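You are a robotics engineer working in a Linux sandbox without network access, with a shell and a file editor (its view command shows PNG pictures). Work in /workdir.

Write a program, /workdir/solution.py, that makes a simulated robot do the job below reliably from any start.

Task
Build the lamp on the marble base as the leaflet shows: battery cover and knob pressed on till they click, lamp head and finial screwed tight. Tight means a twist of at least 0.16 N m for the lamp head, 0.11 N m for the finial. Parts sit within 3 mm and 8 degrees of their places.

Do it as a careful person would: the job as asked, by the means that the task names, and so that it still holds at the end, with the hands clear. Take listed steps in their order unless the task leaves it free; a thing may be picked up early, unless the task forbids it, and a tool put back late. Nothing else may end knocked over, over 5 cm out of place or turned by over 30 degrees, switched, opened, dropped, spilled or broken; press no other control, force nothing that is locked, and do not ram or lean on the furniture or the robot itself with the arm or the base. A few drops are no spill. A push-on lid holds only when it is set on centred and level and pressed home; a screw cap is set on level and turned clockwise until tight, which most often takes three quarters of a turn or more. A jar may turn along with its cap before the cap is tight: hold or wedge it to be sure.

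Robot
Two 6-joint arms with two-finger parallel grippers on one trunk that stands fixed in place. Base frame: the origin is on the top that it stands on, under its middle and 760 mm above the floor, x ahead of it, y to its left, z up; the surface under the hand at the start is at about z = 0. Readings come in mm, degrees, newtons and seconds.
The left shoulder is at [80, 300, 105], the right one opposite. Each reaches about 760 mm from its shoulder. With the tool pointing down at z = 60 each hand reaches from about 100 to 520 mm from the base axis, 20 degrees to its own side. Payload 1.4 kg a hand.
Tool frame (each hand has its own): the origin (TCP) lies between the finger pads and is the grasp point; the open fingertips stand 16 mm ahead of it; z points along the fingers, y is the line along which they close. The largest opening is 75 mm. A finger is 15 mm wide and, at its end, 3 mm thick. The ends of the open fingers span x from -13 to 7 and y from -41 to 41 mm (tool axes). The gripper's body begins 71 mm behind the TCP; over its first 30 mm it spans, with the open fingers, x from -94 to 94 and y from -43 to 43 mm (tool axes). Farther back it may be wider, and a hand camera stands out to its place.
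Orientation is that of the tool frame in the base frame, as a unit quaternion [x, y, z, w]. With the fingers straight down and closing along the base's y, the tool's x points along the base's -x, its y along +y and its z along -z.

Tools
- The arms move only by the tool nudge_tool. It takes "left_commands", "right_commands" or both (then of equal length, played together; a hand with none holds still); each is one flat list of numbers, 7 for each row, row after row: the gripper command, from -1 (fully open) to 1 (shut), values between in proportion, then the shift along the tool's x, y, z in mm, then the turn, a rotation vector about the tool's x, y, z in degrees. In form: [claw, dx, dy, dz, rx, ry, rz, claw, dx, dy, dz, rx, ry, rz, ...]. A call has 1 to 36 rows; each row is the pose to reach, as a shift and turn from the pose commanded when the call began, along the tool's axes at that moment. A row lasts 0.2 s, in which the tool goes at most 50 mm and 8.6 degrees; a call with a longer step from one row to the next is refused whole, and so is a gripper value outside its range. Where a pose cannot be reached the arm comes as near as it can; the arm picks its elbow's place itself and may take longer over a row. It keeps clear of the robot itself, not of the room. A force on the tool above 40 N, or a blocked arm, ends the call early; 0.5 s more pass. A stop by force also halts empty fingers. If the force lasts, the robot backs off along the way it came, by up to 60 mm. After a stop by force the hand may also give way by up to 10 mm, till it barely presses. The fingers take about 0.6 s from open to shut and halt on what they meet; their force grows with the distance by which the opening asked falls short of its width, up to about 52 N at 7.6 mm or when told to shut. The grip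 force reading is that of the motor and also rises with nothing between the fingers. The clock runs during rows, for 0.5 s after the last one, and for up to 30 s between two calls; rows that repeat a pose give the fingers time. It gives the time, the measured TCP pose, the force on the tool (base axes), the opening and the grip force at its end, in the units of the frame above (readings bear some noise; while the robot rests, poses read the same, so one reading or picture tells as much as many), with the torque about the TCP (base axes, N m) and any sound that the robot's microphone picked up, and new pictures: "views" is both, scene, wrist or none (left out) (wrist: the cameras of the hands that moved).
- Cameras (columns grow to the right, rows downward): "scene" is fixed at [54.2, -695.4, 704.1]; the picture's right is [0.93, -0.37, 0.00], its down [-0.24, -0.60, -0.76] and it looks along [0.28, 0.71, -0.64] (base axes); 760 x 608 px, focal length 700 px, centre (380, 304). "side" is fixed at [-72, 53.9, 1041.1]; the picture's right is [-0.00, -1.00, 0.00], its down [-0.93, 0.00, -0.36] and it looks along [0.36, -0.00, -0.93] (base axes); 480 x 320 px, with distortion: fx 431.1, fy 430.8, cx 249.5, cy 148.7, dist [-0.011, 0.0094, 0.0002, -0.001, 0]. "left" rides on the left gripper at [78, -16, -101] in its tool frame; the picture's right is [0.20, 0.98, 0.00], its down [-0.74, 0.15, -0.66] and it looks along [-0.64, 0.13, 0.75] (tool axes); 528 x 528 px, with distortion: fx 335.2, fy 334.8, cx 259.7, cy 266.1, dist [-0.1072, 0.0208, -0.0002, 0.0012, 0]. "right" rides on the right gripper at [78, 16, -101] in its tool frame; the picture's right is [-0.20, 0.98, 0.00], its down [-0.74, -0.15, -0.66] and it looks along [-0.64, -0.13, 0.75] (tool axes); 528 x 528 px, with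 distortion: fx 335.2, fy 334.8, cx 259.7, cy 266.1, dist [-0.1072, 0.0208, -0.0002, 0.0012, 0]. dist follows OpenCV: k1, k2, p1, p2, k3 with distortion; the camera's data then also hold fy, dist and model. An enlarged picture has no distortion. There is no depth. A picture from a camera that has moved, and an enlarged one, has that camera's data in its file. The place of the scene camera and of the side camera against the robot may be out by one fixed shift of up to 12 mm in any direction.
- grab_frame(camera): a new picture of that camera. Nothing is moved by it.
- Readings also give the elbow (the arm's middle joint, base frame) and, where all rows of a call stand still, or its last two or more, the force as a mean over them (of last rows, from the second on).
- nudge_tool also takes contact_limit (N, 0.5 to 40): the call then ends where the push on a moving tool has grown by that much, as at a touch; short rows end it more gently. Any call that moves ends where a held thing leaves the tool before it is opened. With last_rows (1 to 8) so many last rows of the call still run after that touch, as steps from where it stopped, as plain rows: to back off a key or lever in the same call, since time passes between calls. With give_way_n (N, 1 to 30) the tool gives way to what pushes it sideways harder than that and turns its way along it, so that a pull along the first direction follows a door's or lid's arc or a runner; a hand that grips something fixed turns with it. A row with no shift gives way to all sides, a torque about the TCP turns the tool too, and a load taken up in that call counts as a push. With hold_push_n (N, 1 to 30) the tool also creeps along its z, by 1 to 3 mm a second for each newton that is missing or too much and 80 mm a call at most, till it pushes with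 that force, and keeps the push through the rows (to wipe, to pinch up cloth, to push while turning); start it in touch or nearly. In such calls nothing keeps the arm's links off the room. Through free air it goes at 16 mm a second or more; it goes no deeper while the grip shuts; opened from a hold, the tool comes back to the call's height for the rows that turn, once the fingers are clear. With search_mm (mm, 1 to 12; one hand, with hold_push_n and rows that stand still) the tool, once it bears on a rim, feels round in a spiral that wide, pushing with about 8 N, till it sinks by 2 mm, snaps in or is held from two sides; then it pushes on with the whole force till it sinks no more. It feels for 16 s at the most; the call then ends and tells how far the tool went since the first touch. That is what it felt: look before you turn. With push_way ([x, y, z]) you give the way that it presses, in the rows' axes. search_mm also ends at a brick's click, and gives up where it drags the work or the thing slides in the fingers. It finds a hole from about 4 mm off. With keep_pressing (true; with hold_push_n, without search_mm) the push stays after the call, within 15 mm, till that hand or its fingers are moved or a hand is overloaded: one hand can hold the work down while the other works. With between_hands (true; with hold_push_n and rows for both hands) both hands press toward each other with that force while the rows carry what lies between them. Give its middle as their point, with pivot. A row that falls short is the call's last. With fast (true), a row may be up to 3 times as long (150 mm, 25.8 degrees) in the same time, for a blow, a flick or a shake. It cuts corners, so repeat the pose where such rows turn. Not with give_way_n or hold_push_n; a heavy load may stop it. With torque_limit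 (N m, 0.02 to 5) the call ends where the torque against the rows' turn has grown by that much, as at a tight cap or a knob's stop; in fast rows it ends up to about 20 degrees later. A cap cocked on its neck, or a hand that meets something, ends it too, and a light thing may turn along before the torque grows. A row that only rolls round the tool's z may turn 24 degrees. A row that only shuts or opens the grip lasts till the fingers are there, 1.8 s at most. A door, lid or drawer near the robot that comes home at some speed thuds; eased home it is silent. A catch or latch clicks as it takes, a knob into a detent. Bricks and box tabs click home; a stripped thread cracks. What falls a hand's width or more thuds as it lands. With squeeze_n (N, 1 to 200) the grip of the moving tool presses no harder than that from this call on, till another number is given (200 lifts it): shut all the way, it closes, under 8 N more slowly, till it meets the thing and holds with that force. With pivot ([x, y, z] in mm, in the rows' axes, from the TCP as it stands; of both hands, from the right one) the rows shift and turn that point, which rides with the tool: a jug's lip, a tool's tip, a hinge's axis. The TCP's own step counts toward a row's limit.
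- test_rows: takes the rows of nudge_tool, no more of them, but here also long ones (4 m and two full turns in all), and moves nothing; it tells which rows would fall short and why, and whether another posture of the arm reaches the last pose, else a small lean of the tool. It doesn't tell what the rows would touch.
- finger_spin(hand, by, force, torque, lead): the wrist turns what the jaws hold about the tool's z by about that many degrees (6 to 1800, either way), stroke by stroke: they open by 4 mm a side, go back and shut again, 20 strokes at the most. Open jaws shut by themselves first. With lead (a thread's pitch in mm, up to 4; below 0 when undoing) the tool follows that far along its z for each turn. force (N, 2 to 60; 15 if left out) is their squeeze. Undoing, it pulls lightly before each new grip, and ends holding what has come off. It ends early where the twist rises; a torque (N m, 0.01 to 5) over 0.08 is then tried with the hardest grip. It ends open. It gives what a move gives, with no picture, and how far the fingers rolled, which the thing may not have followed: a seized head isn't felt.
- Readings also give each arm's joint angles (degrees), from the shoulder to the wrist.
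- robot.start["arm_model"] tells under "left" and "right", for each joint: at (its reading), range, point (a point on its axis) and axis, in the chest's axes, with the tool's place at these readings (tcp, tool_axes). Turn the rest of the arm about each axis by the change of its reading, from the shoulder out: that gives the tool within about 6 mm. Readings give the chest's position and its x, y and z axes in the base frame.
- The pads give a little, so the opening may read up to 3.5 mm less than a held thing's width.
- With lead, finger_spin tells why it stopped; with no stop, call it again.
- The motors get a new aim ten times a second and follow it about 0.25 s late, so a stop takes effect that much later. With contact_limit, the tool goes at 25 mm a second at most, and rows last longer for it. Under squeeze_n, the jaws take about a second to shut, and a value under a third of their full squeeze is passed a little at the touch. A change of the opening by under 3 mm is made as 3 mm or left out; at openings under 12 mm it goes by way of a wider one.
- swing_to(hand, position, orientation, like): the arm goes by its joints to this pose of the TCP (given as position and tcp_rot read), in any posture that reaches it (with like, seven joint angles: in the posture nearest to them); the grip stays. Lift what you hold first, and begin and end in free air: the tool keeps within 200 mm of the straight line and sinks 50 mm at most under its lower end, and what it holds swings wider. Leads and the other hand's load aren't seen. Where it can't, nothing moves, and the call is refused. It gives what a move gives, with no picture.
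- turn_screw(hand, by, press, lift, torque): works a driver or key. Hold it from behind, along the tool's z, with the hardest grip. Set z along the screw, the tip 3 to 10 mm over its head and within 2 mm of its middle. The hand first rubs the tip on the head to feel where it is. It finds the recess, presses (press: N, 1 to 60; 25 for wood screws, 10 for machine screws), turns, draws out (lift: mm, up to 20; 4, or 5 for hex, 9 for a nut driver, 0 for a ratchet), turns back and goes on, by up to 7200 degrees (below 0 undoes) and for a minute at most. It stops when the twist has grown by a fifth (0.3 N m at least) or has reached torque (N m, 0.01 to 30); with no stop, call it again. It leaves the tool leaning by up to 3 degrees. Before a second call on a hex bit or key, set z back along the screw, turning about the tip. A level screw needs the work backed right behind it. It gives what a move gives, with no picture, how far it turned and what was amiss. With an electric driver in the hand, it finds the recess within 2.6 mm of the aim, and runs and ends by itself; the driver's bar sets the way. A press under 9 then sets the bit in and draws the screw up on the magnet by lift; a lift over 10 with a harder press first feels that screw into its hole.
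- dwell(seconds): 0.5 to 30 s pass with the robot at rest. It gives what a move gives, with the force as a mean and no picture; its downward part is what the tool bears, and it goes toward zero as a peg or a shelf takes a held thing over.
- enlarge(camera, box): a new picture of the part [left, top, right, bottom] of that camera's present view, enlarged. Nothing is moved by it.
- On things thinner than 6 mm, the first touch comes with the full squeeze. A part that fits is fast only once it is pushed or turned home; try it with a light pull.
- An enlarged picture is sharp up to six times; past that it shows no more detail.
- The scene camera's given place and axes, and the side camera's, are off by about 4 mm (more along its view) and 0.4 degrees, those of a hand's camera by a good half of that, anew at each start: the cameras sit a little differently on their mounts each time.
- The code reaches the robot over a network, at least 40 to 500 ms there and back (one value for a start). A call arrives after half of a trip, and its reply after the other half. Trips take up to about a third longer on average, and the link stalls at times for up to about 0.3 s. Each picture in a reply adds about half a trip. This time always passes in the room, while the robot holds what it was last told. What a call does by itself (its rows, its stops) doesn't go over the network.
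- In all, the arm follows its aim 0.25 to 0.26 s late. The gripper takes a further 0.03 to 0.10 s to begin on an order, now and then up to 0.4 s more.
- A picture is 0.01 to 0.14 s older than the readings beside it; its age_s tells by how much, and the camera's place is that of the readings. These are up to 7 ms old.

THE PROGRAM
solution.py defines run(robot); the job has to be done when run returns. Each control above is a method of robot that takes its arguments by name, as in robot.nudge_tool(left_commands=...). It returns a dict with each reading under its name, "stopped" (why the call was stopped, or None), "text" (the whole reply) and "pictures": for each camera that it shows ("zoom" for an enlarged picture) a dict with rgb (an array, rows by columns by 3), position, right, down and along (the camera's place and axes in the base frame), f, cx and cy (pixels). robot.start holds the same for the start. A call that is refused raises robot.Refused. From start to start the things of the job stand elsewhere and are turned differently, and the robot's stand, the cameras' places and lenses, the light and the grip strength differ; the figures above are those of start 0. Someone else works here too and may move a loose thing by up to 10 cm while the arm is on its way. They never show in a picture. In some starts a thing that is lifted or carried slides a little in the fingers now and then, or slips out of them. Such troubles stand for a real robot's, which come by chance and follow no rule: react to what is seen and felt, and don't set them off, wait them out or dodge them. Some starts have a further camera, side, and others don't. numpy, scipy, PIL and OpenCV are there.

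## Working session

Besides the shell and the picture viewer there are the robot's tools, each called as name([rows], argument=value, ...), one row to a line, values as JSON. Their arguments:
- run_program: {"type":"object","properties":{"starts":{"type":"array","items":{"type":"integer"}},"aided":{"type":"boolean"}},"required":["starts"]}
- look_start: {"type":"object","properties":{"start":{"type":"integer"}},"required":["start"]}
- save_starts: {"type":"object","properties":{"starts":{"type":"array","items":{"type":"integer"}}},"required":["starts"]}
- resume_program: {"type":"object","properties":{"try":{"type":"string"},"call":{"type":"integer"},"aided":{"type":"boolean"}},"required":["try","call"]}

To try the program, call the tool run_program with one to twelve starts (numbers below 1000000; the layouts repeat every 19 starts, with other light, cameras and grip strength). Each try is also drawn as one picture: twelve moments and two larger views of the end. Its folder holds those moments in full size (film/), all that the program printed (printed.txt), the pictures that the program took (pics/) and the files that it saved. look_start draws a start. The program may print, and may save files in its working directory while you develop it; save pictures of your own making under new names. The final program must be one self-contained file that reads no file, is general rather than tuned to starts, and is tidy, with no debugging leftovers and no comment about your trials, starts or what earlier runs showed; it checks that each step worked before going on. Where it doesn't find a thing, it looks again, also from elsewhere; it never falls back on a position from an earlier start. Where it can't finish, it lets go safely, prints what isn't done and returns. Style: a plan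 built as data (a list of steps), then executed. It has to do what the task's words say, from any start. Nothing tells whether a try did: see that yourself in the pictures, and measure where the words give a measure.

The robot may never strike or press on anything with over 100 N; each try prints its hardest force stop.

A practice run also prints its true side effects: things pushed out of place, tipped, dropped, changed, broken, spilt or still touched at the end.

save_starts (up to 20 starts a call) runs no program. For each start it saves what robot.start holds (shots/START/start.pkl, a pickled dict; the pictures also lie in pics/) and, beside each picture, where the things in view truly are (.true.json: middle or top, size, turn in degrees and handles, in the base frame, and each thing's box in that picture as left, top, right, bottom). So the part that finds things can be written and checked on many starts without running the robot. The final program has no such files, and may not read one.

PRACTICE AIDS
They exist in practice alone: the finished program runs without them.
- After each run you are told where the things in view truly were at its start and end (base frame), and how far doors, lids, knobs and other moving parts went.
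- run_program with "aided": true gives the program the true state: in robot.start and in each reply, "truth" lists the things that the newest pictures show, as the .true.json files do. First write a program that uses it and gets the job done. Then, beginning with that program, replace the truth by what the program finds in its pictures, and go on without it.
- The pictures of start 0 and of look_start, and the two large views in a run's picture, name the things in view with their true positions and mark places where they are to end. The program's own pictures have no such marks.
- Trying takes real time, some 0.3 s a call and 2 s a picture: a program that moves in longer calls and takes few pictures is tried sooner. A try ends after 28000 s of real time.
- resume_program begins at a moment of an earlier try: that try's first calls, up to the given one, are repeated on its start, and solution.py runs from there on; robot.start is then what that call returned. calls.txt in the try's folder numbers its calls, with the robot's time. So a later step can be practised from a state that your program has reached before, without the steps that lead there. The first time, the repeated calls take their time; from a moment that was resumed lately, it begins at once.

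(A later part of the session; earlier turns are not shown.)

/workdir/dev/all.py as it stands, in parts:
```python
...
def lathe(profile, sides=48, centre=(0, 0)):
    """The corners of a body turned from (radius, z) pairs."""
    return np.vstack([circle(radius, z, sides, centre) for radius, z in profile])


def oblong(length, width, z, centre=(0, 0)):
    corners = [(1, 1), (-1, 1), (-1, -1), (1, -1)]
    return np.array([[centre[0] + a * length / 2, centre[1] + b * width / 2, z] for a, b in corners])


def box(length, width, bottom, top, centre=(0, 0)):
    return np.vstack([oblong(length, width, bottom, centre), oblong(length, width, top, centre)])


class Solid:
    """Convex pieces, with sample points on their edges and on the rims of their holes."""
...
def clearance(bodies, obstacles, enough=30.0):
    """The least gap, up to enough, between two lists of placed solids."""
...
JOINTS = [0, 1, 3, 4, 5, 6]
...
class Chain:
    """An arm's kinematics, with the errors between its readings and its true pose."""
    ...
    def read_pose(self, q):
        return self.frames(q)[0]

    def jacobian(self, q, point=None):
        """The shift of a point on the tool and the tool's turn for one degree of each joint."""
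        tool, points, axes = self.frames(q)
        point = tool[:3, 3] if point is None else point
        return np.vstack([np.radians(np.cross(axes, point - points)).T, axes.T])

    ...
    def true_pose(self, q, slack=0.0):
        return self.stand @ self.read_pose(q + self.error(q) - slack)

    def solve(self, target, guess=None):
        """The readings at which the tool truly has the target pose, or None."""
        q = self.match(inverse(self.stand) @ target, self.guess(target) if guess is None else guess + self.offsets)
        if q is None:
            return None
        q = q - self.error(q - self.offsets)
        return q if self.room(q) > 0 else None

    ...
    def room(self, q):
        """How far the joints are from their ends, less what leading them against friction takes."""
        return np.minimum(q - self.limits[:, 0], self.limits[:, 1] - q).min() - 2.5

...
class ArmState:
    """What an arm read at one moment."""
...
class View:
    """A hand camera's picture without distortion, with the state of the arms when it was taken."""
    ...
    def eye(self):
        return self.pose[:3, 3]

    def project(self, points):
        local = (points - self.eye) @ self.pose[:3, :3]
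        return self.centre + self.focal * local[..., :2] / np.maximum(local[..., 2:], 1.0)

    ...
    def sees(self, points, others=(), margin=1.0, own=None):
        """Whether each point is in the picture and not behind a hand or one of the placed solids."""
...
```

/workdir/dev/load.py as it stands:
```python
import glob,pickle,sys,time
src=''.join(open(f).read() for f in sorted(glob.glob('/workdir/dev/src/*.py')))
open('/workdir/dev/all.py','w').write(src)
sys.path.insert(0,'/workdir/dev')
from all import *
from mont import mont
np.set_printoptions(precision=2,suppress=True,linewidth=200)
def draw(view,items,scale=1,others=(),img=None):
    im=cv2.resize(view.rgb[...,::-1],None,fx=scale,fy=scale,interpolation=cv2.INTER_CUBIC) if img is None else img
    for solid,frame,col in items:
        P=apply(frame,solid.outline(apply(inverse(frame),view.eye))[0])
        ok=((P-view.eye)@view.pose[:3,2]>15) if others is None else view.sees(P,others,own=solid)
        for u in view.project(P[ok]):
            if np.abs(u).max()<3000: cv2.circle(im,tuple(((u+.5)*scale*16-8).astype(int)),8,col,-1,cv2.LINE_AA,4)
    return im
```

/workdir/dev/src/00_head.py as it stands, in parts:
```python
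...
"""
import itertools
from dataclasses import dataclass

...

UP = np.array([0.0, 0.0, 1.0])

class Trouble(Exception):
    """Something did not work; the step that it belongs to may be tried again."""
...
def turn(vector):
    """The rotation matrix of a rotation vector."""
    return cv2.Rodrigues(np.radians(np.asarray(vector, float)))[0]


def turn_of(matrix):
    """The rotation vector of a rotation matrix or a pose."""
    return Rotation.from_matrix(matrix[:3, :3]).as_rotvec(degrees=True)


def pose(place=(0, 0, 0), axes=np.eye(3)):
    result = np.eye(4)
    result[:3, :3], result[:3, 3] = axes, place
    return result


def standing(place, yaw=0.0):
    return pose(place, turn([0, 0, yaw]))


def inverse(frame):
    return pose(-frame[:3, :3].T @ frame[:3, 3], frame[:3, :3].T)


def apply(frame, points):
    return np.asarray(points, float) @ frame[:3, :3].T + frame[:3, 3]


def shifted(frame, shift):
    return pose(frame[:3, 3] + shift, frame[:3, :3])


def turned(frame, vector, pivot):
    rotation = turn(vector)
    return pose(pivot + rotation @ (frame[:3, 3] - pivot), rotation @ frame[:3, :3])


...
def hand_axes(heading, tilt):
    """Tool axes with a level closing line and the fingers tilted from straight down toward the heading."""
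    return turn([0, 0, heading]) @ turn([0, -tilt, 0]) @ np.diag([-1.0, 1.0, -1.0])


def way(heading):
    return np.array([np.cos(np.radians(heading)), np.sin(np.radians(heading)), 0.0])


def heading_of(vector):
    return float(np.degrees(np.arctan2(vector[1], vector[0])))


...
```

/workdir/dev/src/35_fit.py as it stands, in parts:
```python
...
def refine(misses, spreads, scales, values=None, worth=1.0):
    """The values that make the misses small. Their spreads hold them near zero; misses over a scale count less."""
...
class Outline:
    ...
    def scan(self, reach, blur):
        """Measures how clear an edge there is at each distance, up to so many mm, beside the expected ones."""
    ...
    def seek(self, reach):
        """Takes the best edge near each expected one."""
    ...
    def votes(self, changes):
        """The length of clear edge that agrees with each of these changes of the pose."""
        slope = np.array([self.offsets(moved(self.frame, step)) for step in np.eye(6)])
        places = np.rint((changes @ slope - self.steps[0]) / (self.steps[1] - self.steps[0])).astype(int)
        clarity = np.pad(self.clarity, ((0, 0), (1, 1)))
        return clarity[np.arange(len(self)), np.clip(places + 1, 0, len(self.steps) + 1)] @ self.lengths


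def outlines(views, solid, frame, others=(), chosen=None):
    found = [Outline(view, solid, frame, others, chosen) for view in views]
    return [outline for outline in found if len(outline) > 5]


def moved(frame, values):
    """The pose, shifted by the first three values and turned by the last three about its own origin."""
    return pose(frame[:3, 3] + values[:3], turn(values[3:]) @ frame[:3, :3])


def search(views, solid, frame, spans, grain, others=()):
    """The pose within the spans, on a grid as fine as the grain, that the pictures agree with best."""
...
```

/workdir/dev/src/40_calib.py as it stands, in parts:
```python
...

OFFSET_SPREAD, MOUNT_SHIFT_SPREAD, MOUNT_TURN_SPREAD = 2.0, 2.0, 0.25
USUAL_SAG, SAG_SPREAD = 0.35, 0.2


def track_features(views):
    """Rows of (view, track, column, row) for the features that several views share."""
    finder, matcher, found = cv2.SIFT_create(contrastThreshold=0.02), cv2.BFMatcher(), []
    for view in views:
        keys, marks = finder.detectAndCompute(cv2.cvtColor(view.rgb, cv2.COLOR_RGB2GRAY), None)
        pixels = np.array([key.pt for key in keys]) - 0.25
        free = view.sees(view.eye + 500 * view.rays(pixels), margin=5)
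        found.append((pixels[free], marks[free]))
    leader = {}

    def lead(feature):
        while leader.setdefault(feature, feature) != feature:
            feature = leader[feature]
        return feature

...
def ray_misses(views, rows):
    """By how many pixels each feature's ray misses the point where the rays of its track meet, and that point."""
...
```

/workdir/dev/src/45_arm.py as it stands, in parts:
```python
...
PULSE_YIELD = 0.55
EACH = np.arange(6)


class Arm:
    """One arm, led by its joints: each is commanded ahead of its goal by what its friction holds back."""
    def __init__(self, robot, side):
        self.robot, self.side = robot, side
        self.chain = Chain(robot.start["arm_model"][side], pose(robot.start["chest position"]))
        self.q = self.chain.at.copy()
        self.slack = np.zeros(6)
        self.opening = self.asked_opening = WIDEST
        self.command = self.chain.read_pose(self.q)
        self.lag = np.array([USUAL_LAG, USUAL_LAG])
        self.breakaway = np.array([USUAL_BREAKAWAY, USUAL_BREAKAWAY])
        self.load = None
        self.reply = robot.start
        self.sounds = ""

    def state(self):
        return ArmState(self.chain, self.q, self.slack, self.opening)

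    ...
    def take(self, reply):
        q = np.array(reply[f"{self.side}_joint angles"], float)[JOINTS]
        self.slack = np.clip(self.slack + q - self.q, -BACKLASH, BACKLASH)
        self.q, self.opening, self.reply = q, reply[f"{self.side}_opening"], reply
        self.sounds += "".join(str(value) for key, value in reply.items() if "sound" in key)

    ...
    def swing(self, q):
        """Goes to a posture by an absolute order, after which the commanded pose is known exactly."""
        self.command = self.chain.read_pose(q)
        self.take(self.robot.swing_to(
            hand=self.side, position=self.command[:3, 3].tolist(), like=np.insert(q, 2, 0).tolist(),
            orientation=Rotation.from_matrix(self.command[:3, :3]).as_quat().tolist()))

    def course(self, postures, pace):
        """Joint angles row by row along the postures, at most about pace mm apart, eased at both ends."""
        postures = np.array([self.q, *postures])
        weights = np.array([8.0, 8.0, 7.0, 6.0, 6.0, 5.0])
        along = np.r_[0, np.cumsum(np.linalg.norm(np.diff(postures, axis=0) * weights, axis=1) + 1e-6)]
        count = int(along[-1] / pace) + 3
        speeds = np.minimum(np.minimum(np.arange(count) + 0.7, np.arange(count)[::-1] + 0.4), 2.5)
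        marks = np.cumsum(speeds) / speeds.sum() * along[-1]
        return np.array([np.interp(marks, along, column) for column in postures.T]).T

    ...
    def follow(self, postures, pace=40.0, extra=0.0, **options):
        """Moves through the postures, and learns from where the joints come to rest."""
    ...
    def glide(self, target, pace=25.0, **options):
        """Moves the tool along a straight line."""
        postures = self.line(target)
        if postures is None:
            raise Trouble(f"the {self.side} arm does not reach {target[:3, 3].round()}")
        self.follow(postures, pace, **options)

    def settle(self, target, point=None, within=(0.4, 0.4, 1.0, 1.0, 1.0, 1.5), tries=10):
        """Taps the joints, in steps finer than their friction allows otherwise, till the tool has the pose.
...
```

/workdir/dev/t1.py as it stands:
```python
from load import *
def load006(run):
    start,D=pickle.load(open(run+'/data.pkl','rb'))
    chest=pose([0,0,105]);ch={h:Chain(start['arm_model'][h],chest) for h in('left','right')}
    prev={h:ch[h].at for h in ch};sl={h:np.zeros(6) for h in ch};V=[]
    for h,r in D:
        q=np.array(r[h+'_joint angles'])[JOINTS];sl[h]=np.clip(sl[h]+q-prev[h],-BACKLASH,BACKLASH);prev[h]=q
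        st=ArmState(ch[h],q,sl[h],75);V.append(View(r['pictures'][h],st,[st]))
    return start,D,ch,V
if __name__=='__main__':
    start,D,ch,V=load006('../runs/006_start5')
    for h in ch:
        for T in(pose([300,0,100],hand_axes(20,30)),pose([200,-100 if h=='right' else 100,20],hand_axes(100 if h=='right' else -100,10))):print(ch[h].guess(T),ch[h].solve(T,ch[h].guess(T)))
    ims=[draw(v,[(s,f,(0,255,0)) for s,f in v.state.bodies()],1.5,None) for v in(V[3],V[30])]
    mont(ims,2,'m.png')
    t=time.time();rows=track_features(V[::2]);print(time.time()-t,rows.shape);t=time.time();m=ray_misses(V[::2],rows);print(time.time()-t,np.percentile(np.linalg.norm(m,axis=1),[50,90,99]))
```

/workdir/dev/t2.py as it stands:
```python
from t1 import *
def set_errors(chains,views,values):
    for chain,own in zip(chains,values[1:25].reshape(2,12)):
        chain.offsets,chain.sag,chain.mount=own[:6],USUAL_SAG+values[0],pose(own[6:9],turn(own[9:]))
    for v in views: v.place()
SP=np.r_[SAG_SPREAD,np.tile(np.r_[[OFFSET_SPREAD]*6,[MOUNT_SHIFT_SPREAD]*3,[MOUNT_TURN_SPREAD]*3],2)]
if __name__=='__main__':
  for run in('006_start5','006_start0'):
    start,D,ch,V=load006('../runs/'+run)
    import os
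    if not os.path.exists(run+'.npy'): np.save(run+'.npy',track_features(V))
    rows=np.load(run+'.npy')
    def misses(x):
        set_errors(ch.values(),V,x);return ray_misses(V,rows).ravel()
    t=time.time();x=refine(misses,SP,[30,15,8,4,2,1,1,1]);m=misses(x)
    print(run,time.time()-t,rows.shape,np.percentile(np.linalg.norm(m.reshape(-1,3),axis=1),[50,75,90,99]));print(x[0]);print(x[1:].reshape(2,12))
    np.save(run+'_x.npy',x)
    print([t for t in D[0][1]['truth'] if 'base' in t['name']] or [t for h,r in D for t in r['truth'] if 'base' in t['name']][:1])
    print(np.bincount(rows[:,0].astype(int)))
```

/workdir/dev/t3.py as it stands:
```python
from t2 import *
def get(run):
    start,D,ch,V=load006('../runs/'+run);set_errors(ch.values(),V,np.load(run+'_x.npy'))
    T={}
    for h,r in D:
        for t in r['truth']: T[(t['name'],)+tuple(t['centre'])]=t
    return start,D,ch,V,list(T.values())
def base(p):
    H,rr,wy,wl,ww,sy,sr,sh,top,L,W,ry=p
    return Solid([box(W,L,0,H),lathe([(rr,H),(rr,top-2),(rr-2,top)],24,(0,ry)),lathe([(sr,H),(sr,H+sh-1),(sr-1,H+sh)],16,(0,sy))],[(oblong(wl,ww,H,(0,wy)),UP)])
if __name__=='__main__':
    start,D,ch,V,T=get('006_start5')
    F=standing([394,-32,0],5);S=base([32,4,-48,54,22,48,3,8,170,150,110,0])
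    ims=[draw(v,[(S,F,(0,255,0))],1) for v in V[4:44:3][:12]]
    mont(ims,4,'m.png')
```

```bash
cd /workdir/dev && python3 - <<'EOF'
p='/workdir/dev/src/45_arm.py';s=open(p).read()
s=s.replace('''        q = np.array(reply[f"{self.side}_joint angles"], float)[JOINTS]
''','''        q = np.array(reply[f"{self.side}_joint angles"], float)[JOINTS]
        slope, rounding = self.chain.jacobian(q)[:3], reply[f"{self.side}_position"] - self.chain.read_pose(q)[:3, 3]
        q += np.linalg.solve(slope.T @ slope + 8 * np.eye(6), slope.T @ rounding)
''')
open(p,'w').write(s)
p='/workdir/dev/src/40_calib.py';s=open(p).read()
s=s.replace('''OFFSET_SPREAD, MOUNT_SHIFT_SPREAD, MOUNT_TURN_SPREAD = 2.0, 2.0, 0.25
USUAL_SAG, SAG_SPREAD = 0.35, 0.2
''','''USUAL_SAG = 0.2
ERROR_SPREADS = np.r_[np.full(6, 1.5), 2.5, 2.5, 2.5, 0.25, 0.25, 0.25, 4, 4, 4, 0.3, 0.3, 0.1, 0.15]


def set_errors(chains, views, values):
    """Gives each chain its joint offsets, camera mount, stand and sag."""
    for chain, own in zip(chains, values.reshape(len(chains), -1)):
        foot = pose(chain.points[0])
        chain.offsets, chain.mount = own[:6], moved(np.eye(4), own[6:12])
        chain.stand, chain.sag = moved(foot, own[12:18]) @ inverse(foot), USUAL_SAG + own[18]
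    for view in views:
        view.place()
''')
s=s.replace('''        pixels = np.array([key.pt for key in keys]) - 0.25
''','''        pixels = np.array([key.pt for key in keys]).reshape(-1, 2) - 0.25
''')
open(p,'w').write(s)
EOF
cat > src/50_models.py <<'EOF'


# ---------------------------------------------------------------- the things on the table

SLAB_TOP, ROD_TOP, WELL, STEM = 30.0, 170.0, (0.0, -52.0), (0.0, 52.0)
BASE = Solid([box(110, 150, 0, SLAB_TOP),
              lathe([(4, SLAB_TOP), (4, ROD_TOP - 2), (2, ROD_TOP)], 24),
              lathe([(3, SLAB_TOP), (3, SLAB_TOP + 8), (2.5, SLAB_TOP + 8.5)], 16, STEM)],
             [(oblong(53.5, 21.5, SLAB_TOP, WELL), UP)])
TRAY_FLOOR = 5.0
TRAY = Solid([box(330, 7, 0, 11, (0, sign * 116.5)) for sign in (1, -1)]
             + [box(7, 240, 0, 11, (sign * 161.5, 0)) for sign in (1, -1)] + [box(329, 239, 0, TRAY_FLOOR)], spacing=4)
TRAY_BESIDE_BASE = {"left": (-45.0, 230.0), "right": (-30.0, -235.0)}

# Room that the hands keep out of: behind the base, where the leaflet leans, and past the trays.
BEHIND_BASE = Solid([np.array([[x, y, z] for x, z in ((120, 0), (400, 0), (400, 400), (200, 400)) for y in (-260, 160)])],
                    spacing=15)
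PAST_TRAY = {"left": Solid([box(400, 200, 0, 270, (260, 265)), box(400, 200, 0, 230, (-100, 335))], spacing=15),
             "right": Solid([box(700, 200, 0, 100, (0, -360))], spacing=15)}
UNSEEN_PARTS = Solid([box(470, 380, 0, 95)], spacing=15)
MAST = Solid([lathe([(65, 0), (65, 60)], 12), box(120, 70, 0, 500, (-30, 0))], spacing=15)
ARM_FOOT = Solid([lathe([(62, 0), (62, 150)], 12)], spacing=10)
EOF
cat > src/55_rig.py <<'EOF'


# ---------------------------------------------------------------- both arms among the things

SIDES = {"left": 1, "right": -1}


class Rig:
    """The arms and their cameras, and what is known to stand around them."""

    def __init__(self, robot):
        self.robot = robot
        self.arms = {side: Arm(robot, side) for side in SIDES}
        self.lenses = {side: self.view(arm, robot.start["pictures"][side]) for side, arm in self.arms.items()}
        self.things = {"mast": (MAST, np.eye(4))}
        for side, arm in self.arms.items():
            self.things[f"{side} foot"] = ARM_FOOT, pose([*arm.chain.points[0, :2], 0])

    def other(self, arm):
        return self.arms["left" if arm.side == "right" else "right"]

    def view(self, arm, picture):
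        keep(arm, picture, self)  # DEV
        return View(picture, arm.state(), [each.state() for each in self.arms.values()])

    def foresee(self, arm, q):
        """The view that an arm's camera would have at these joint angles, without a picture of its own."""
        view = copy.copy(self.lenses[arm.side])
        view.state = ArmState(arm.chain, q, arm.slack, arm.opening)
        view.states = [view.state, self.other(arm).state()]
        view.place()
        return view

    def look(self, arm):
        return self.view(arm, self.robot.grab_frame(camera=arm.side)["pictures"][arm.side])

    def look_closely(self, arm, point, width):
        """An enlarged view that is so many mm wide around a point."""
        lens = self.foresee(arm, arm.q)
        plane = (lens.project(point) - lens.centre) / lens.focal
        middle = lens.centre + lens.focal * plane / (1 + 0.1 * min(plane @ plane, 1))
        limit = lens.rgb.shape[0]
        half = np.clip(width / 2 * lens.focal[0] / np.linalg.norm(point - lens.eye), limit / 12, limit / 2)
        corner = np.clip(middle - half, 0, limit - 2 * half)
        reply = self.robot.enlarge(camera=arm.side, box=[int(value) for value in (*corner, *(corner + 2 * half))])
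        return self.view(arm, reply["pictures"]["zoom"])

    def obstacles(self, arm, without=()):
        return [thing for name, thing in self.things.items() if name not in without] + self.other(arm).bodies()

    def gap(self, arm, tool, without=(), opening=None, enough=30.0):
        """How near the hand, with its load, comes to anything at this pose."""
        bodies = arm.bodies(tool, opening)
        lowest = min(apply(frame, solid.corners)[:, 2].min() for solid, frame in bodies)
        return clearance(bodies, self.obstacles(arm, without), min(enough, lowest))

    def route(self, arm, goal, margin=22.0):
        """The shortest of some plain ways to a posture that keeps clear of everything, as postures."""
        def gap(q):
            return self.gap(arm, arm.chain.true_pose(q), enough=margin)

        def length(first, second):
            return np.linalg.norm((nodes[first] - nodes[second]) * JOINT_LEVERS)

        @functools.cache
        def free(first, second):
            count = int(length(first, second) / 18) + 2
            for k in sorted(range(1, count + 1), key=lambda k: abs(k - count / 2)):
                q = nodes[first] + (nodes[second] - nodes[first]) * k / count
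                needed = min(margin, *(end_gap - 1.5 + 0.1 * np.linalg.norm((q - end) * JOINT_LEVERS) for end, end_gap in ends))
                if gap(q) < needed:
                    return False
            return True

        ends = [(arm.q, gap(arm.q)), (goal, gap(goal))]
        raised = [[end - [0, back, up, tip, 0, 0] for back, up, tip in RAISINGS
                   if arm.chain.room(end - [0, back, up, tip, 0, 0]) > 0] for end, _ in ends]
        nodes = [arm.q, goal, *raised[0], *raised[1], arm.rest]
        near_start, near_goal, rest = range(2, 2 + len(raised[0])), range(2 + len(raised[0]), len(nodes) - 1), len(nodes) - 1
        ways = [[node for node in (0, first, middle, last, 1) if node is not None]
                for first in (None, *near_start) for middle in (None, rest) for last in (None, *near_goal)]
        for path in sorted(ways, key=lambda path: sum(map(length, path, path[1:])) + 20 * len(path)):
            if all(map(free, path, path[1:])):
                return [nodes[node] for node in path[1:]]
        raise Trouble(f"the {arm.side} arm finds no free way")

    def go(self, arm, goal):
        """Moves an arm to a posture, clear of everything."""
        arm.follow(self.route(arm, goal), 28.0 if arm.load else 40.0)
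EOF
python3 - <<'EOF'
p='/workdir/dev/src/00_head.py';s=open(p).read()
s=s.replace("import itertools\n","import copy\nimport functools\nimport itertools\n")
s=s.replace("UP = np.array",'''import pickle, time  # DEV
np.set_printoptions(precision=2, suppress=True, linewidth=220)  # DEV
LOG, KEPT = [], []  # DEV
def log(*a): LOG or LOG.append(open('log.txt', 'w')); print(*a, file=LOG[0], flush=True)  # DEV
def keep(arm, picture, rig): KEPT.append(1); open('views.pkl', 'ab').write(pickle.dumps(dict(side=arm.side, picture={**picture, 'rgb': cv2.imencode('.png', picture['rgb'])[1]}, states={s: (a.q, a.slack, a.opening) for s, a in rig.arms.items()}, truth=arm.reply.get('truth'), errors=getattr(rig, 'errors', None)))); log('  picture', len(KEPT) - 1, arm.side)  # DEV
UP = np.array''')
open(p,'w').write(s)
p='/workdir/dev/src/45_arm.py';s=open(p).read()
s=s.replace("        weights = np.array([8.0, 8.0, 7.0, 6.0, 6.0, 5.0])\n","").replace("axis=0) * weights, axis=1)","axis=0) * JOINT_LEVERS, axis=1)")
s=s.replace("EACH = np.arange(6)\n","JOINT_LEVERS = np.array([8.0, 8.0, 7.0, 6.0, 6.0, 5.0])\nEACH = np.arange(6)\n")
s=s.replace("        self.load = None\n","        self.rest = np.array([15.0, -15.0, 95.0, 55.0, 90.0, 0.0])\n        self.load = None\n")
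open(p,'w').write(s)
p='/workdir/dev/src/55_rig.py';s=open(p).read()
s=s.replace('SIDES = {"left": 1, "right": -1}\n','SIDES = {"left": 1, "right": -1}\nRAISINGS = [(0, 10, -10), (10, 0, -10), (12, 10, -10), (25, 0, -10), (25, 10, 0), (40, -10, 0), (40, 10, 0), (10, 25, 0)]\n')
open(p,'w').write(s)
EOF
cat > src/60_survey.py <<'EOF'


# ---------------------------------------------------------------- the survey

# Poses of the left hand (the right one's are their mirror images) that are above anything in the middle of the table:
# place, heading, tilt and roll.
FIRST_LOOKS = [((270, 220, 220), -35, 25, 0), ((310, 250, 235), -50, 40, 15), ((330, 210, 250), -70, 45, 0),
               ((250, 250, 265), -30, 55, -20), ((280, 130, 240), -40, 30, -25), ((230, 150, 230), -12, 38, 15)]


class Survey:
    """Calibrates the arms against what their cameras see, and finds the base and the trays."""

    def __init__(self, rig):
        self.rig, self.views = rig, []
        self.chains = [arm.chain for arm in rig.arms.values()]
        self.errors = np.zeros(2 * len(ERROR_SPREADS))
        self.random = np.random.default_rng(0)

    def first_looks(self):
        for arm in self.rig.arms.values():
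            arm.glide(turned(shifted(arm.tool(), [-15, 0, 55]), [0, -14, 0], arm.tool()[:3, 3]))
            arm.follow([arm.rest])
            arm.swing(arm.rest - [0, 2, 0, 0, 0, 0])
        for side, sign in SIDES.items():
            arm = self.rig.arms[side]
            for place, heading, tilt, roll in FIRST_LOOKS:
                axes = hand_axes(sign * heading, tilt) @ turn([0, 0, sign * roll])
                arm.follow([arm.chain.solve(pose(np.multiply(place, [1, sign, 1]), axes))])
                self.views.append(self.rig.look(arm))
            arm.follow([arm.rest])

    def match_features(self):
        """Calibrates on the features that the views share, and returns those with their places."""
        rows = track_features(self.views)

        def misses(values):
            set_errors(self.chains, self.views, values)
            return ray_misses(self.views, rows)[0].ravel()

        self.errors = refine(misses, np.tile(ERROR_SPREADS, 2), [30, 15, 8, 4, 2, 1, 1], self.errors, 0.1)
        miss, points = ray_misses(self.views, rows)
        good = np.linalg.norm(miss, axis=1) < 2
        good &= np.bincount(rows[:, 1].astype(int), good)[rows[:, 1].astype(int)] >= 3
        log('features', len(rows), good.sum(), np.median(np.linalg.norm(miss, axis=1)), '\n', self.errors.reshape(2, -1))  # DEV
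        return rows[good], points[good]

    def find_base(self, points):
        """Finds the base by its veins, which are thick with features, and then by its edges."""
        low = points[np.abs(points[:, 2] - SLAB_TOP) < 16]
        if len(low) < 20:
            raise Trouble("the marble base is not in sight")
        around = np.linalg.norm(low[:, None, :2] - low[:, :2], axis=2) < 80
        veins = low[around[around.sum(1).argmax()]]
        middle = np.r_[np.percentile(veins[:, :2], [5, 95], axis=0).mean(0), np.median(veins[:, 2]) - SLAB_TOP]
        found = [search(self.views, BASE, standing(middle + [x, y, 0], yaw), [12, 12, 0, 0, 0, 5], 4)
                 for x in (0, 20) for y in (-15, 15) for yaw in (-8, 0, 8)]
        frame = max(found, key=lambda frame: support(self.views, BASE, frame, 4))
        frame = search(self.views, BASE, frame, [6, 6, 4, 0, 0, 3], 2)
        log('base', middle, len(veins), frame[:3, 3], turn_of(frame), support(self.views, BASE, frame, 2))  # DEV
        self.rig.things["base"] = BASE, frame

    def find_trays(self):
        base = self.rig.things["base"][1]
        for side, (x, y) in TRAY_BESIDE_BASE.items():
            found = [search(self.views, TRAY, base @ pose([x + dx, y + dy, 0]), [15, 15, 0, 0, 0, 3], 5)
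                     for dx in (-25, 0, 25) for dy in (-12, 12)]
            frame = max(found, key=lambda frame: support(self.views, TRAY, frame, 5))
            frame = search(self.views, TRAY, frame, [6, 6, 6, 0, 0, 1.5], 2)
            log('tray', side, frame[:3, 3], turn_of(frame), (inverse(base) @ frame)[:3, 3], support(self.views, TRAY, frame, 2))  # DEV
            self.rig.things[f"{side} tray"] = TRAY, frame

    def level(self, rows, reaches):
        """Calibrates on the features and on the edges of the base and the trays, which stand level on the table."""
        names = [name for name in ("base", "left tray", "right tray") if name in self.rig.things]
        for reach in reaches:
            solids, frames = zip(*(self.rig.things[name] for name in names))
            edges = [[each.seek(reach) for each in outlines(self.views, *thing)] for thing in zip(solids, frames)]
            starts = [standing([*frame[:2, 3], 0], heading_of(frame[:3, 0])) for frame in frames]

            def misses(values):
                set_errors(self.chains, self.views, values[:len(self.errors)])
                result = [ray_misses(self.views, rows)[0].ravel()]
                for k, (x, y, yaw) in enumerate(values[len(self.errors):].reshape(-1, 3)):
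                    self.rig.things[names[k]] = solids[k], moved(starts[k], np.array([x, y, 0, 0, 0, yaw]))
                    result += [each.misses(self.rig.things[names[k]][1]) for each in edges[k]]
                return np.concatenate(result)

            worth = 0.1 * np.concatenate([np.ones(3 * len(rows))] + [0.2 * each.strength for own in edges for each in own])
            values = refine(misses, np.r_[np.tile(ERROR_SPREADS, 2), np.tile([20, 20, 3], len(names))],
                            [2 * reach, reach, reach / 3], np.r_[self.errors, np.zeros(3 * len(names))], worth)
            self.errors = self.rig.errors = values[:len(self.errors)]
        m = misses(values); log('level', np.median(np.abs(m[:3 * len(rows)])), np.median(np.abs(m[3 * len(rows):][worth[3 * len(rows):] > .01])), [(self.rig.things[n][1][:2, 3], heading_of(self.rig.things[n][1][:3, 0])) for n in names], '\n', self.errors.reshape(2, -1))  # DEV

    def fence(self):
        things = self.rig.things
        things["behind base"] = BEHIND_BASE, things["base"][1]
        for side in SIDES:
            things[f"past {side} tray"] = PAST_TRAY[side], things[f"{side} tray"][1]

    def ground(self, side):
        """Points all over a tray and the table beside it."""
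        grid = np.array([[x, y, 12.0] for x in range(-210, 211, 21) for y in range(-180, 181, 20)])
        return apply(self.rig.things[f"{side} tray"][1], grid)

    def look_over(self, arm, points, count, earlier=()):
        """Takes views that, from different sides, show the points that earlier views show least."""
        foot, blinds = arm.chain.points[0], [self.rig.things[name] for name in ("base", f"{arm.side} foot")]

        def quality(view):
            rays = view.eye - points
            distance = np.linalg.norm(rays, axis=1)
            steep = np.clip(rays[:, 2] / distance / 0.75, 0, 1) ** 2
            return view.sees(points, blinds, 6) * steep * np.minimum(300 / distance, 1) ** 2

        choices = []
        for _ in range(3000):
            bearing, radius, z, tilt, askew, roll = self.random.uniform([-85, 170, 125, -5, -75, -12], [85, 460, 250, 30, 75, 12])
            tool = pose(foot * [1, 1, 0] + radius * way(bearing) + z * UP, hand_axes(bearing + askew, tilt) @ turn([0, 0, roll]))
            if self.rig.gap(arm, tool, enough=25) >= 25 and (q := arm.chain.solve(tool)) is not None and arm.chain.room(q) > 2:
                choices.append((q, quality(self.rig.foresee(arm, q))))
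                if len(choices) == 150:
                    break
        covered, chosen = sum(map(quality, earlier), np.zeros(len(points))), []
        for _ in range(min(count, len(choices))):
            q, seen = choices.pop(int(np.argmax([seen @ 0.35 ** covered for _, seen in choices])))
            covered += seen
            chosen.append(q)
        log('cover', arm.side, np.percentile(covered, [2, 10, 25, 50]))  # DEV
        views = []
        while chosen:
            self.rig.go(arm, chosen.pop(int(np.argmin([np.linalg.norm((q - arm.q) * JOINT_LEVERS) for q in chosen]))))
            views.append(self.rig.look(arm))
        return views

    def run(self):
        things = self.rig.things
        self.first_looks()
        rows, points = self.match_features()
        self.find_base(points)
        self.level(rows, [4, 2.5])
        self.find_trays()
        self.fence()
        for side, arm in self.rig.arms.items():
            things["unseen"] = UNSEEN_PARTS, things[f"{side} tray"][1]
            self.views += self.look_over(arm, self.ground(side), 9, self.views)
            self.rig.go(arm, arm.rest)
        del things["unseen"]
        rows = self.match_features()[0]
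        self.level(rows, [])
EOF
cat >> src/35_fit.py <<'EOF'


def support(views, solid, frame, grain, others=()):
    """The share of the solid's outline that the pictures show as clear edges."""
    shown = outlines(views, solid, frame, others)
    agreeing = sum(edges.scan(grain, grain).votes(np.zeros((1, 6)))[0] for edges in shown)
    return agreeing / (sum(edges.lengths.sum() for edges in shown) + 10)
EOF
cat > build.py <<'EOF'
import glob,sys,re
"""python3 dev/build.py [final | exp.py]"""
src=''.join(open(f).read() for f in sorted(glob.glob('/workdir/dev/src/*.py')))
arg=sys.argv[1] if len(sys.argv)>1 else ''
if arg=='final':
    src=''.join(l for l in src.splitlines(True) if not l.rstrip().endswith('# DEV'))
elif arg: src+='\n\n'+open('/workdir/dev/'+arg).read()
compile(src,'solution.py','exec');open('/workdir/solution.py','w').write(src);print(len(src.splitlines()),'lines')
EOF
python3 - <<'EOF'
from load import *
s=pickle.load(open('../shots/0/start.pkl','rb'))
for side,sign in SIDES.items():
    c=Chain(s['arm_model'][side],pose([0,0,105]));r=np.array([15.0, -15.0, 95.0, 55.0, 90.0, 0.0]);T=c.read_pose(r);print(T[:3,3],T[:3,2])
    for place,heading,tilt,roll in FIRST_LOOKS:
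        print(c.solve(pose(np.multiply(place,[1,sign,1]),hand_axes(sign*heading,tilt)@turn([0,0,sign*roll]))))
EOF
```

```text
[370.41 216.86 260.59] [ 0.68 -0.18 -0.71]
[ 18.68 -18.9   98.78  76.01  83.18 -14.86]
[  0.09 -20.45 100.25  71.81  60.55 -57.29]
[  2.07  -7.93  87.97  79.37  49.06 -60.17]
[-10.91 -42.59 111.2   64.2   57.55  -6.42]
[ 32.6  -12.02  91.18  71.05  86.31  18.59]
[ 55.69 -24.07 103.08  71.52 115.16  21.98]
[ 370.28 -216.84  260.68] [ 0.68  0.18 -0.71]
[ 18.67 -18.88  98.78  75.99  83.17 -14.87]
[  0.11 -20.41 100.23  71.79  60.55 -57.28]
[  2.09  -7.9   87.95  79.35  49.06 -60.15]
[-10.91 -42.56 111.21  64.17  57.55  -6.43]
[ 32.59 -12.01  91.2   71.02  86.3   18.58]
[ 55.66 -24.06 103.09  71.5  115.15  21.95]
```

```bash
cd /workdir/dev && python3 - <<'EOF'
from t3 import *
for run,c in(('006_start5',[404,-25,-5.5,5.6]),('006_start0',[407,41,-1.5,4.6])):
    start,D,ch,V,T=get(run);set_errors(ch.values(),V,np.load(run+'_x2.npy'));rows=np.load(run+'.npy')
    m,P=ray_misses(V,rows);g=np.linalg.norm(m,axis=1)<1;g&=np.bincount(rows[:,1].astype(int),g)[rows[:,1].astype(int)]>=4
    P=apply(inverse(standing(c[:3],c[3])),P[g]);L=P[(P[:,0]>90)&(P[:,0]<330)&(P[:,2]>15)&(abs(P[:,1])<330)]
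    A=np.c_[np.ones(len(L)),L[:,1:]];k=np.linalg.lstsq(A,L[:,0],rcond=None)[0]
    for i in range(4):
        w=abs(A@k-L[:,0])<12/(i+1);k=np.linalg.lstsq(A[w],L[w,0],rcond=None)[0]
    print(k,w.mean(),L[w].min(0),L[w].max(0))
    for t in T:
        if t['size'][2]>60 or max(t['size'])>100: print(t['name'],apply(inverse(standing(c[:3],c[3])),t['centre']),t['size'],t['yaw'])
c=ch['left']
for r in([10,-40,100,65,90,0],[0,-45,105,65,90,0],[10,-35,90,75,90,0]):
    T=c.read_pose(np.array(r,float));print(T[:3,3],T[:3,2],c.frames(np.array(r,float))[1][2])
EOF
```

```text
Traceback (most recent call last):
  File "<stdin>", line 1, in <module>
  File "/workdir/dev/t3.py", line 1, in <module>
    from t2 import *
  File "/workdir/dev/t2.py", line 6, in <module>
    SP=np.r_[SAG_SPREAD,np.tile(np.r_[[OFFSET_SPREAD]*6,[MOUNT_SHIFT_SPREAD]*3,[MOUNT_TURN_SPREAD]*3],2)]
             ^^^^^^^^^^
NameError: name 'SAG_SPREAD' is not defined
```

```bash
cd /workdir/dev && sed -i 's/^SP=.*//' t2.py && python3 - <<'EOF'
from t3 import *
for run,c in(('006_start5',[404,-25,-5.5,5.6]),('006_start0',[407,41,-1.5,4.6])):
    start,D,ch,V,T=get(run);set_errors(ch.values(),V,np.load(run+'_x2.npy'));rows=np.load(run+'.npy')
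    m,P=ray_misses(V,rows);g=np.linalg.norm(m,axis=1)<1.3;g&=np.bincount(rows[:,1].astype(int),g)[rows[:,1].astype(int)]>=4
    P=apply(inverse(standing(c[:3],c[3])),P[g]);L=P[(P[:,0]>90)&(P[:,0]<330)&(P[:,2]>15)&(abs(P[:,1])<330)]
    A=np.c_[np.ones(len(L)),L[:,1:]];k=np.linalg.lstsq(A,L[:,0],rcond=None)[0]
    for i in range(4):
        w=abs(A@k-L[:,0])<12/(i+1);k=np.linalg.lstsq(A[w],L[w,0],rcond=None)[0]
    print(k,w.mean(),L[w].min(0),L[w].max(0))
    for t in T:
        if t['size'][2]>60 or max(t['size'])>100: print(t['name'],apply(inverse(standing(c[:3],c[3])),t['centre']),t['size'],t['yaw'])
c=ch['left']
for r in([10,-40,100,65,90,0],[0,-45,105,65,90,0],[10,-35,90,75,90,0]):
    T=c.read_pose(np.array(r,float));print(T[:3,3],T[:3,2],c.frames(np.array(r,float))[1][2])
EOF
```

```text
[138.1  -0.    0.6] 0.9504555808656037 [ 147.01 -183.59   15.29] [269.2  200.12 216.95]
lampshade [ 29.43 218.17  54.5 ] [150.0, 150.0, 87.0] -86.0
lamp head [  45.5  -273.75   24.5 ] [40.0, 40.0, 82.0] -150.0
lamp parts tray [ -46.6 -239.6   11.5] [240.0, 330.0, 11.0] -86.0
marble lamp base [-10.64  -5.99  90.5 ] [150.0, 110.0, 170.0] -85.0
lamp parts tray [-44.7  220.41  11.5 ] [240.0, 330.0, 11.0] -86.0
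water jug [-131.91  550.5   110.5 ] [175.0, 119.0, 210.0] 115.0
[149.82   0.01   0.6 ] 0.9769392033542977 [ 159.22 -199.01   15.2 ] [252.05 193.63 170.69]
lampshade [ 29.38 240.42  50.5 ] [150.0, 150.0, 87.0] -84.0
lamp head [  -3.91 -260.53   20.5 ] [40.0, 40.0, 82.0] -23.0
lamp parts tray [ -21.28 -227.02    7.5 ] [240.0, 330.0, 11.0] -84.0
lamp parts tray [-45.94 239.46   7.5 ] [240.0, 330.0, 11.0] -84.0
marble lamp base [ 2.72  8.81 86.5 ] [150.0, 110.0, 170.0] -84.0
[261.01 264.59 307.81] [ 0.81 -0.14 -0.57] [-87.41 326.01 307.23]
[247.12 300.03 292.26] [ 0.82  0.   -0.57] [-106.66  300.01  291.67]
[247.77 266.92 322.75] [ 0.75 -0.13 -0.64] [-69.41 322.83 321.25]
```

```bash
cd /workdir/dev && python3 - <<'EOF'
p='/workdir/dev/src/45_arm.py';s=open(p).read()
s=s.replace("np.array([15.0, -15.0, 95.0, 55.0, 90.0, 0.0])","np.array([10.0, -35.0, 100.0, 65.0, 90.0, 0.0])")
open(p,'w').write(s)
p='/workdir/dev/src/50_models.py';s=open(p).read()
s=s.replace("for x, z in ((120, 0), (400, 0), (400, 400), (200, 400)) for y in (-260, 160)]","for x, z in ((132, 0), (400, 0), (400, 290), (305, 290)) for y in (-225, 225)]")
s=s.replace('{"left": (-45.0, 230.0), "right": (-30.0, -235.0)}','{"left": (-40.0, 230.0), "right": (-30.0, -235.0)}')
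open(p,'w').write(s)
p='/workdir/dev/src/60_survey.py';s=open(p).read()
s=s.replace("self.level(rows, [])","self.level(rows, [3, 2, 1.5])")
open(p,'w').write(s)
EOF
cat > e1.py <<'EOF'
TRUTH = {}
def note(reply):
    for t in reply.get('truth') or []: TRUTH[(t['name'],) + tuple(t['centre'])] = t
class Spy:
    def __init__(s, r): s.r = r; s.start = r.start; s.Refused = r.Refused; note(r.start); pickle.dump({k: v for k, v in r.start.items()}, open('start.pkl', 'wb'))
    def __getattr__(s, n):
        def f(**k):
            reply = getattr(s.r, n)(**k); note(reply); return reply
        return f
def run(robot):
    t0 = time.time()
    rig = Rig(Spy(robot)); s = Survey(rig)
    try:
        s.run()
    finally:
        pickle.dump(dict(truth=list(TRUTH.values()), errors=s.errors, things={n: f for n, (_, f) in rig.things.items()}), open('survey.pkl', 'wb'))
    print('survey', time.time() - t0, time.process_time())
    R = np.random.default_rng(1)
    parts = [t for t in TRUTH.values() if max(t['size']) < 90 or t['name'] == 'lampshade']
    for k, t in enumerate(parts):
        r = max(t['size'][:2]) / 2 if t['name'] != 'lamp head' else 45
        rig.things[k] = Solid([lathe([(r, 0), (r, t['foot_top_z'][1])], 12)], spacing=5), pose([*t['centre'][:2], 0])
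    base = rig.things['base'][1]
    extra = [dict(name='lamp base', centre=apply(base, p), size=[w] * 3) for p, w in (([0, -52, 30], 60), ([0, 52, 34], 20), ([0, 0, 160], 25))]
    for t in sorted(parts + extra, key=lambda t: (t['centre'][1] > base[1, 3], t['centre'][0])):
        c = np.array(t['centre'], float); arm = rig.arms['left' if c[1] > base[1, 3] + 1 else 'right']
        if np.abs(rig.other(arm).q - arm.rest).max() > 5: rig.go(rig.other(arm), arm.rest)
        foot = arm.chain.points[0]; bearing = heading_of(c - foot); w = max(t['size'])
        for lo, hi in ((-5, 15), (35, 55), (35, 55)):
            for _ in range(300):
                ax = hand_axes(bearing + R.uniform(-60, 60), R.uniform(lo, hi)); d = R.uniform(60, 130) + w / 2
                tool = pose(c - ax @ [R.uniform(0, 25), 0, d], ax)
                if rig.gap(arm, tool, enough=18) >= 18 and (q := arm.chain.solve(tool)) is not None and arm.chain.room(q) > 2: break
            else: continue
            try: rig.go(arm, q)
            except Trouble as e: log(e); continue
            if lo == -5: arm.settle(tool)
            log('CLOSE', t['name'], c, len(KEPT)); rig.look_closely(arm, c, 1.5 * w + 14)
    print('wall', time.time() - t0)
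EOF
python3 build.py e1.py
```

```text
1032 lines
```

run_program(starts=[0,2,13], aided=true)

```text
start 0: the program ran to its end; ended at 577 s after 246 calls; force stops 0; side effects: none; picture: runs/009_start0/film.png
truly, at the start (base frame, mm): column foot middle [285.0, -199.0, 11.0], turned -108.0 degrees; clear block middle [306.0, -280.0, 18.0], turned -95.0 degrees; spacer ring middle [321.0, -136.0, 10.0], turned -129.0 degrees; amber block middle [505.0, -103.0, 17.0], turned -84.0 degrees; spacer ring middle [378.0, -343.0, 5.0], turned 149.0 degrees; green block middle [433.0, -123.0, 15.0], turned 26.0 degrees; spacer ring middle [510.0, -325.0, 5.0], turned 60.0 degrees; red bead middle [477.0, -250.0, 14.0], turned 95.0 degrees; battery pack middle [291.0, 356.0, 16.0], turned -123.0 degrees; diffuser tube middle [230.0, 194.0, 26.0], turned -84.0 degrees; lampshade middle [417.0, 283.0, 49.0], turned -84.0 degrees; battery cover middle [283.0, 280.0, 13.0], turned 151.0 degrees; dimmer knob middle [202.0, 418.0, 9.0], turned -60.0 degrees; lamp head middle [424.0, -219.0, 19.0], turned -23.0 degrees; finial middle [209.0, 262.0, 17.0], turned -108.0 degrees; lamp parts tray middle [342.0, 276.0, 6.0], turned -84.0 degrees
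truly, at the end (base frame, mm): column foot middle [285.0, -199.0, 11.0], turned -108.0 degrees; clear block middle [306.0, -280.0, 18.0], turned -95.0 degrees; spacer ring middle [321.0, -136.0, 10.0], turned -129.0 degrees; amber block middle [505.0, -103.0, 17.0], turned -84.0 degrees; spacer ring middle [378.0, -343.0, 5.0], turned 149.0 degrees; green block middle [433.0, -123.0, 15.0], turned 26.0 degrees; spacer ring middle [510.0, -325.0, 5.0], turned 60.0 degrees; red bead middle [477.0, -250.0, 14.0], turned 95.0 degrees; diffuser tube middle [259.0, 186.0, 26.0], turned -85.0 degrees; lampshade middle [417.0, 283.0, 49.0], turned -84.0 degrees; battery cover middle [283.0, 280.0, 13.0], turned 151.0 degrees; dimmer knob middle [202.0, 418.0, 9.0], turned -60.0 degrees; lamp head middle [424.0, -219.0, 19.0], turned -23.0 degrees; finial middle [209.0, 262.0, 17.0], turned -108.0 degrees; lamp parts tray middle [342.0, 276.0, 6.0], turned -84.0 degrees; kettle lid middle [472.0, 540.0, 215.0], turned to -0.0 degrees (shut 0.0, open 82.0)
truly, parts that move: kettle lid turns from 0 (shut) to 82 (open) degrees: -0 at the start, -0 to -0 on the way, -0 at the end
survey 250.63843202590942 66.460063193
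wall 640.9193789958954

start 2: the program ran to its end; ended at 507 s after 230 calls; force stops 0; side effects: none; picture: runs/009_start2/film.png
truly, at the start (base frame, mm): column foot middle [233.0, -160.0, 11.0], turned -169.0 degrees; clear block middle [316.0, -256.0, 18.0], turned -35.0 degrees; spacer ring middle [497.0, -228.0, 10.0], turned 134.0 degrees; amber block middle [464.0, -100.0, 17.0], turned -89.0 degrees; spacer ring middle [385.0, -308.0, 5.0], turned -91.0 degrees; green block middle [239.0, -227.0, 15.0], turned 174.0 degrees; spacer ring middle [216.0, -311.0, 5.0], turned 58.0 degrees; red bead middle [293.0, -105.0, 14.0], turned -119.0 degrees; battery pack middle [159.0, 442.0, 10.0], turned 117.0 degrees; diffuser tube middle [229.0, 225.0, 26.0], turned -86.0 degrees; lampshade middle [419.0, 309.0, 49.0], turned -86.0 degrees; battery cover middle [296.0, 248.0, 13.0], turned 2.0 degrees; dimmer knob middle [229.0, 279.0, 14.0], turned -170.0 degrees; lamp head middle [443.0, -181.0, 19.0], turned 8.0 degrees; finial middle [246.0, 331.0, 17.0], turned 112.0 degrees; lamp parts tray middle [344.0, 303.0, 6.0], turned -86.0 degrees
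truly, at the end (base frame, mm): column foot middle [233.0, -160.0, 11.0], turned -169.0 degrees; clear block middle [316.0, -256.0, 18.0], turned -35.0 degrees; spacer ring middle [497.0, -228.0, 10.0], turned 134.0 degrees; amber block middle [464.0, -100.0, 17.0], turned -89.0 degrees; spacer ring middle [385.0, -308.0, 5.0], turned -91.0 degrees; green block middle [239.0, -227.0, 15.0], turned 174.0 degrees; spacer ring middle [216.0, -311.0, 5.0], turned 58.0 degrees; red bead middle [293.0, -105.0, 14.0], turned -119.0 degrees; battery pack middle [159.0, 442.0, 10.0], turned 117.0 degrees; diffuser tube middle [229.0, 225.0, 26.0], turned -86.0 degrees; lampshade middle [419.0, 309.0, 49.0], turned -86.0 degrees; battery cover middle [296.0, 248.0, 13.0], turned 2.0 degrees; dimmer knob middle [229.0, 279.0, 14.0], turned -170.0 degrees; lamp head middle [443.0, -181.0, 19.0], turned 8.0 degrees; finial middle [246.0, 331.0, 17.0], turned 112.0 degrees; lamp parts tray middle [344.0, 303.0, 6.0], turned -86.0 degrees
survey 239.9556188583374 70.179333068
wall 594.2118003368378

start 13: the program crashed; ended at 157 s after 70 calls; force stops 0; side effects: none; picture: runs/009_start13/film.png
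truly, at the start (base frame, mm): column foot middle [271.0, -336.0, 11.0], turned -84.0 degrees; clear block middle [412.0, -322.0, 18.0], turned -29.0 degrees; spacer ring middle [259.0, -402.0, 10.0], turned -122.0 degrees; amber block middle [482.0, -241.0, 17.0], turned -84.0 degrees; spacer ring middle [393.0, -475.0, 5.0], turned 165.0 degrees; green block middle [489.0, -315.0, 15.0], turned 18.0 degrees; spacer ring middle [324.0, -365.0, 10.0], turned 71.0 degrees; red bead middle [400.0, -407.0, 14.0], turned 8.0 degrees; battery pack middle [274.0, 192.0, 16.0], turned 9.0 degrees; diffuser tube middle [220.0, 61.0, 26.0], turned -84.0 degrees; lampshade middle [406.0, 150.0, 49.0], turned -84.0 degrees; battery cover middle [287.0, 64.0, 13.0], turned -22.0 degrees; dimmer knob middle [205.0, 205.0, 14.0], turned -84.0 degrees; lamp head middle [497.0, -456.0, 17.0], turned 3.0 degrees; finial middle [206.0, 145.0, 17.0], turned -53.0 degrees; lamp parts tray middle [380.0, -325.0, 6.0], turned -84.0 degrees
truly, at the end (base frame, mm): column foot middle [271.0, -336.0, 11.0], turned -84.0 degrees; clear block middle [412.0, -322.0, 18.0], turned -29.0 degrees; spacer ring middle [259.0, -402.0, 10.0], turned -122.0 degrees; amber block middle [482.0, -241.0, 17.0], turned -84.0 degrees; spacer ring middle [393.0, -475.0, 5.0], turned 165.0 degrees; green block middle [489.0, -315.0, 15.0], turned 18.0 degrees; spacer ring middle [324.0, -365.0, 10.0], turned 71.0 degrees; red bead middle [400.0, -407.0, 14.0], turned 8.0 degrees; battery pack middle [274.0, 192.0, 16.0], turned 9.0 degrees; diffuser tube middle [220.0, 61.0, 26.0], turned -84.0 degrees; lampshade middle [406.0, 150.0, 49.0], turned -84.0 degrees; battery cover middle [287.0, 64.0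, 13.0], turned -22.0 degrees; dimmer knob middle [205.0, 205.0, 14.0], turned -84.0 degrees; lamp head middle [497.0, -456.0, 17.0], turned 3.0 degrees; finial middle [206.0, 145.0, 17.0], turned -53.0 degrees; water jug middle [200.0, 451.0, 105.0], turned 116.0 degrees
truly, parts that move: kettle lid turns from 0 (shut) to 82 (open) degrees: -0 at the start, -0 to -0 on the way, -0 at the end
survey 236.603581905365 66.927104608
Traceback (most recent call last):
  File "solution.py", line 1012, in run
    parts = [t for t in TRUTH.values() if max(t['size']) < 90 or t['name'] == 'lampshade']
                                              ~^^^^^^^^
KeyError: 'size'
```

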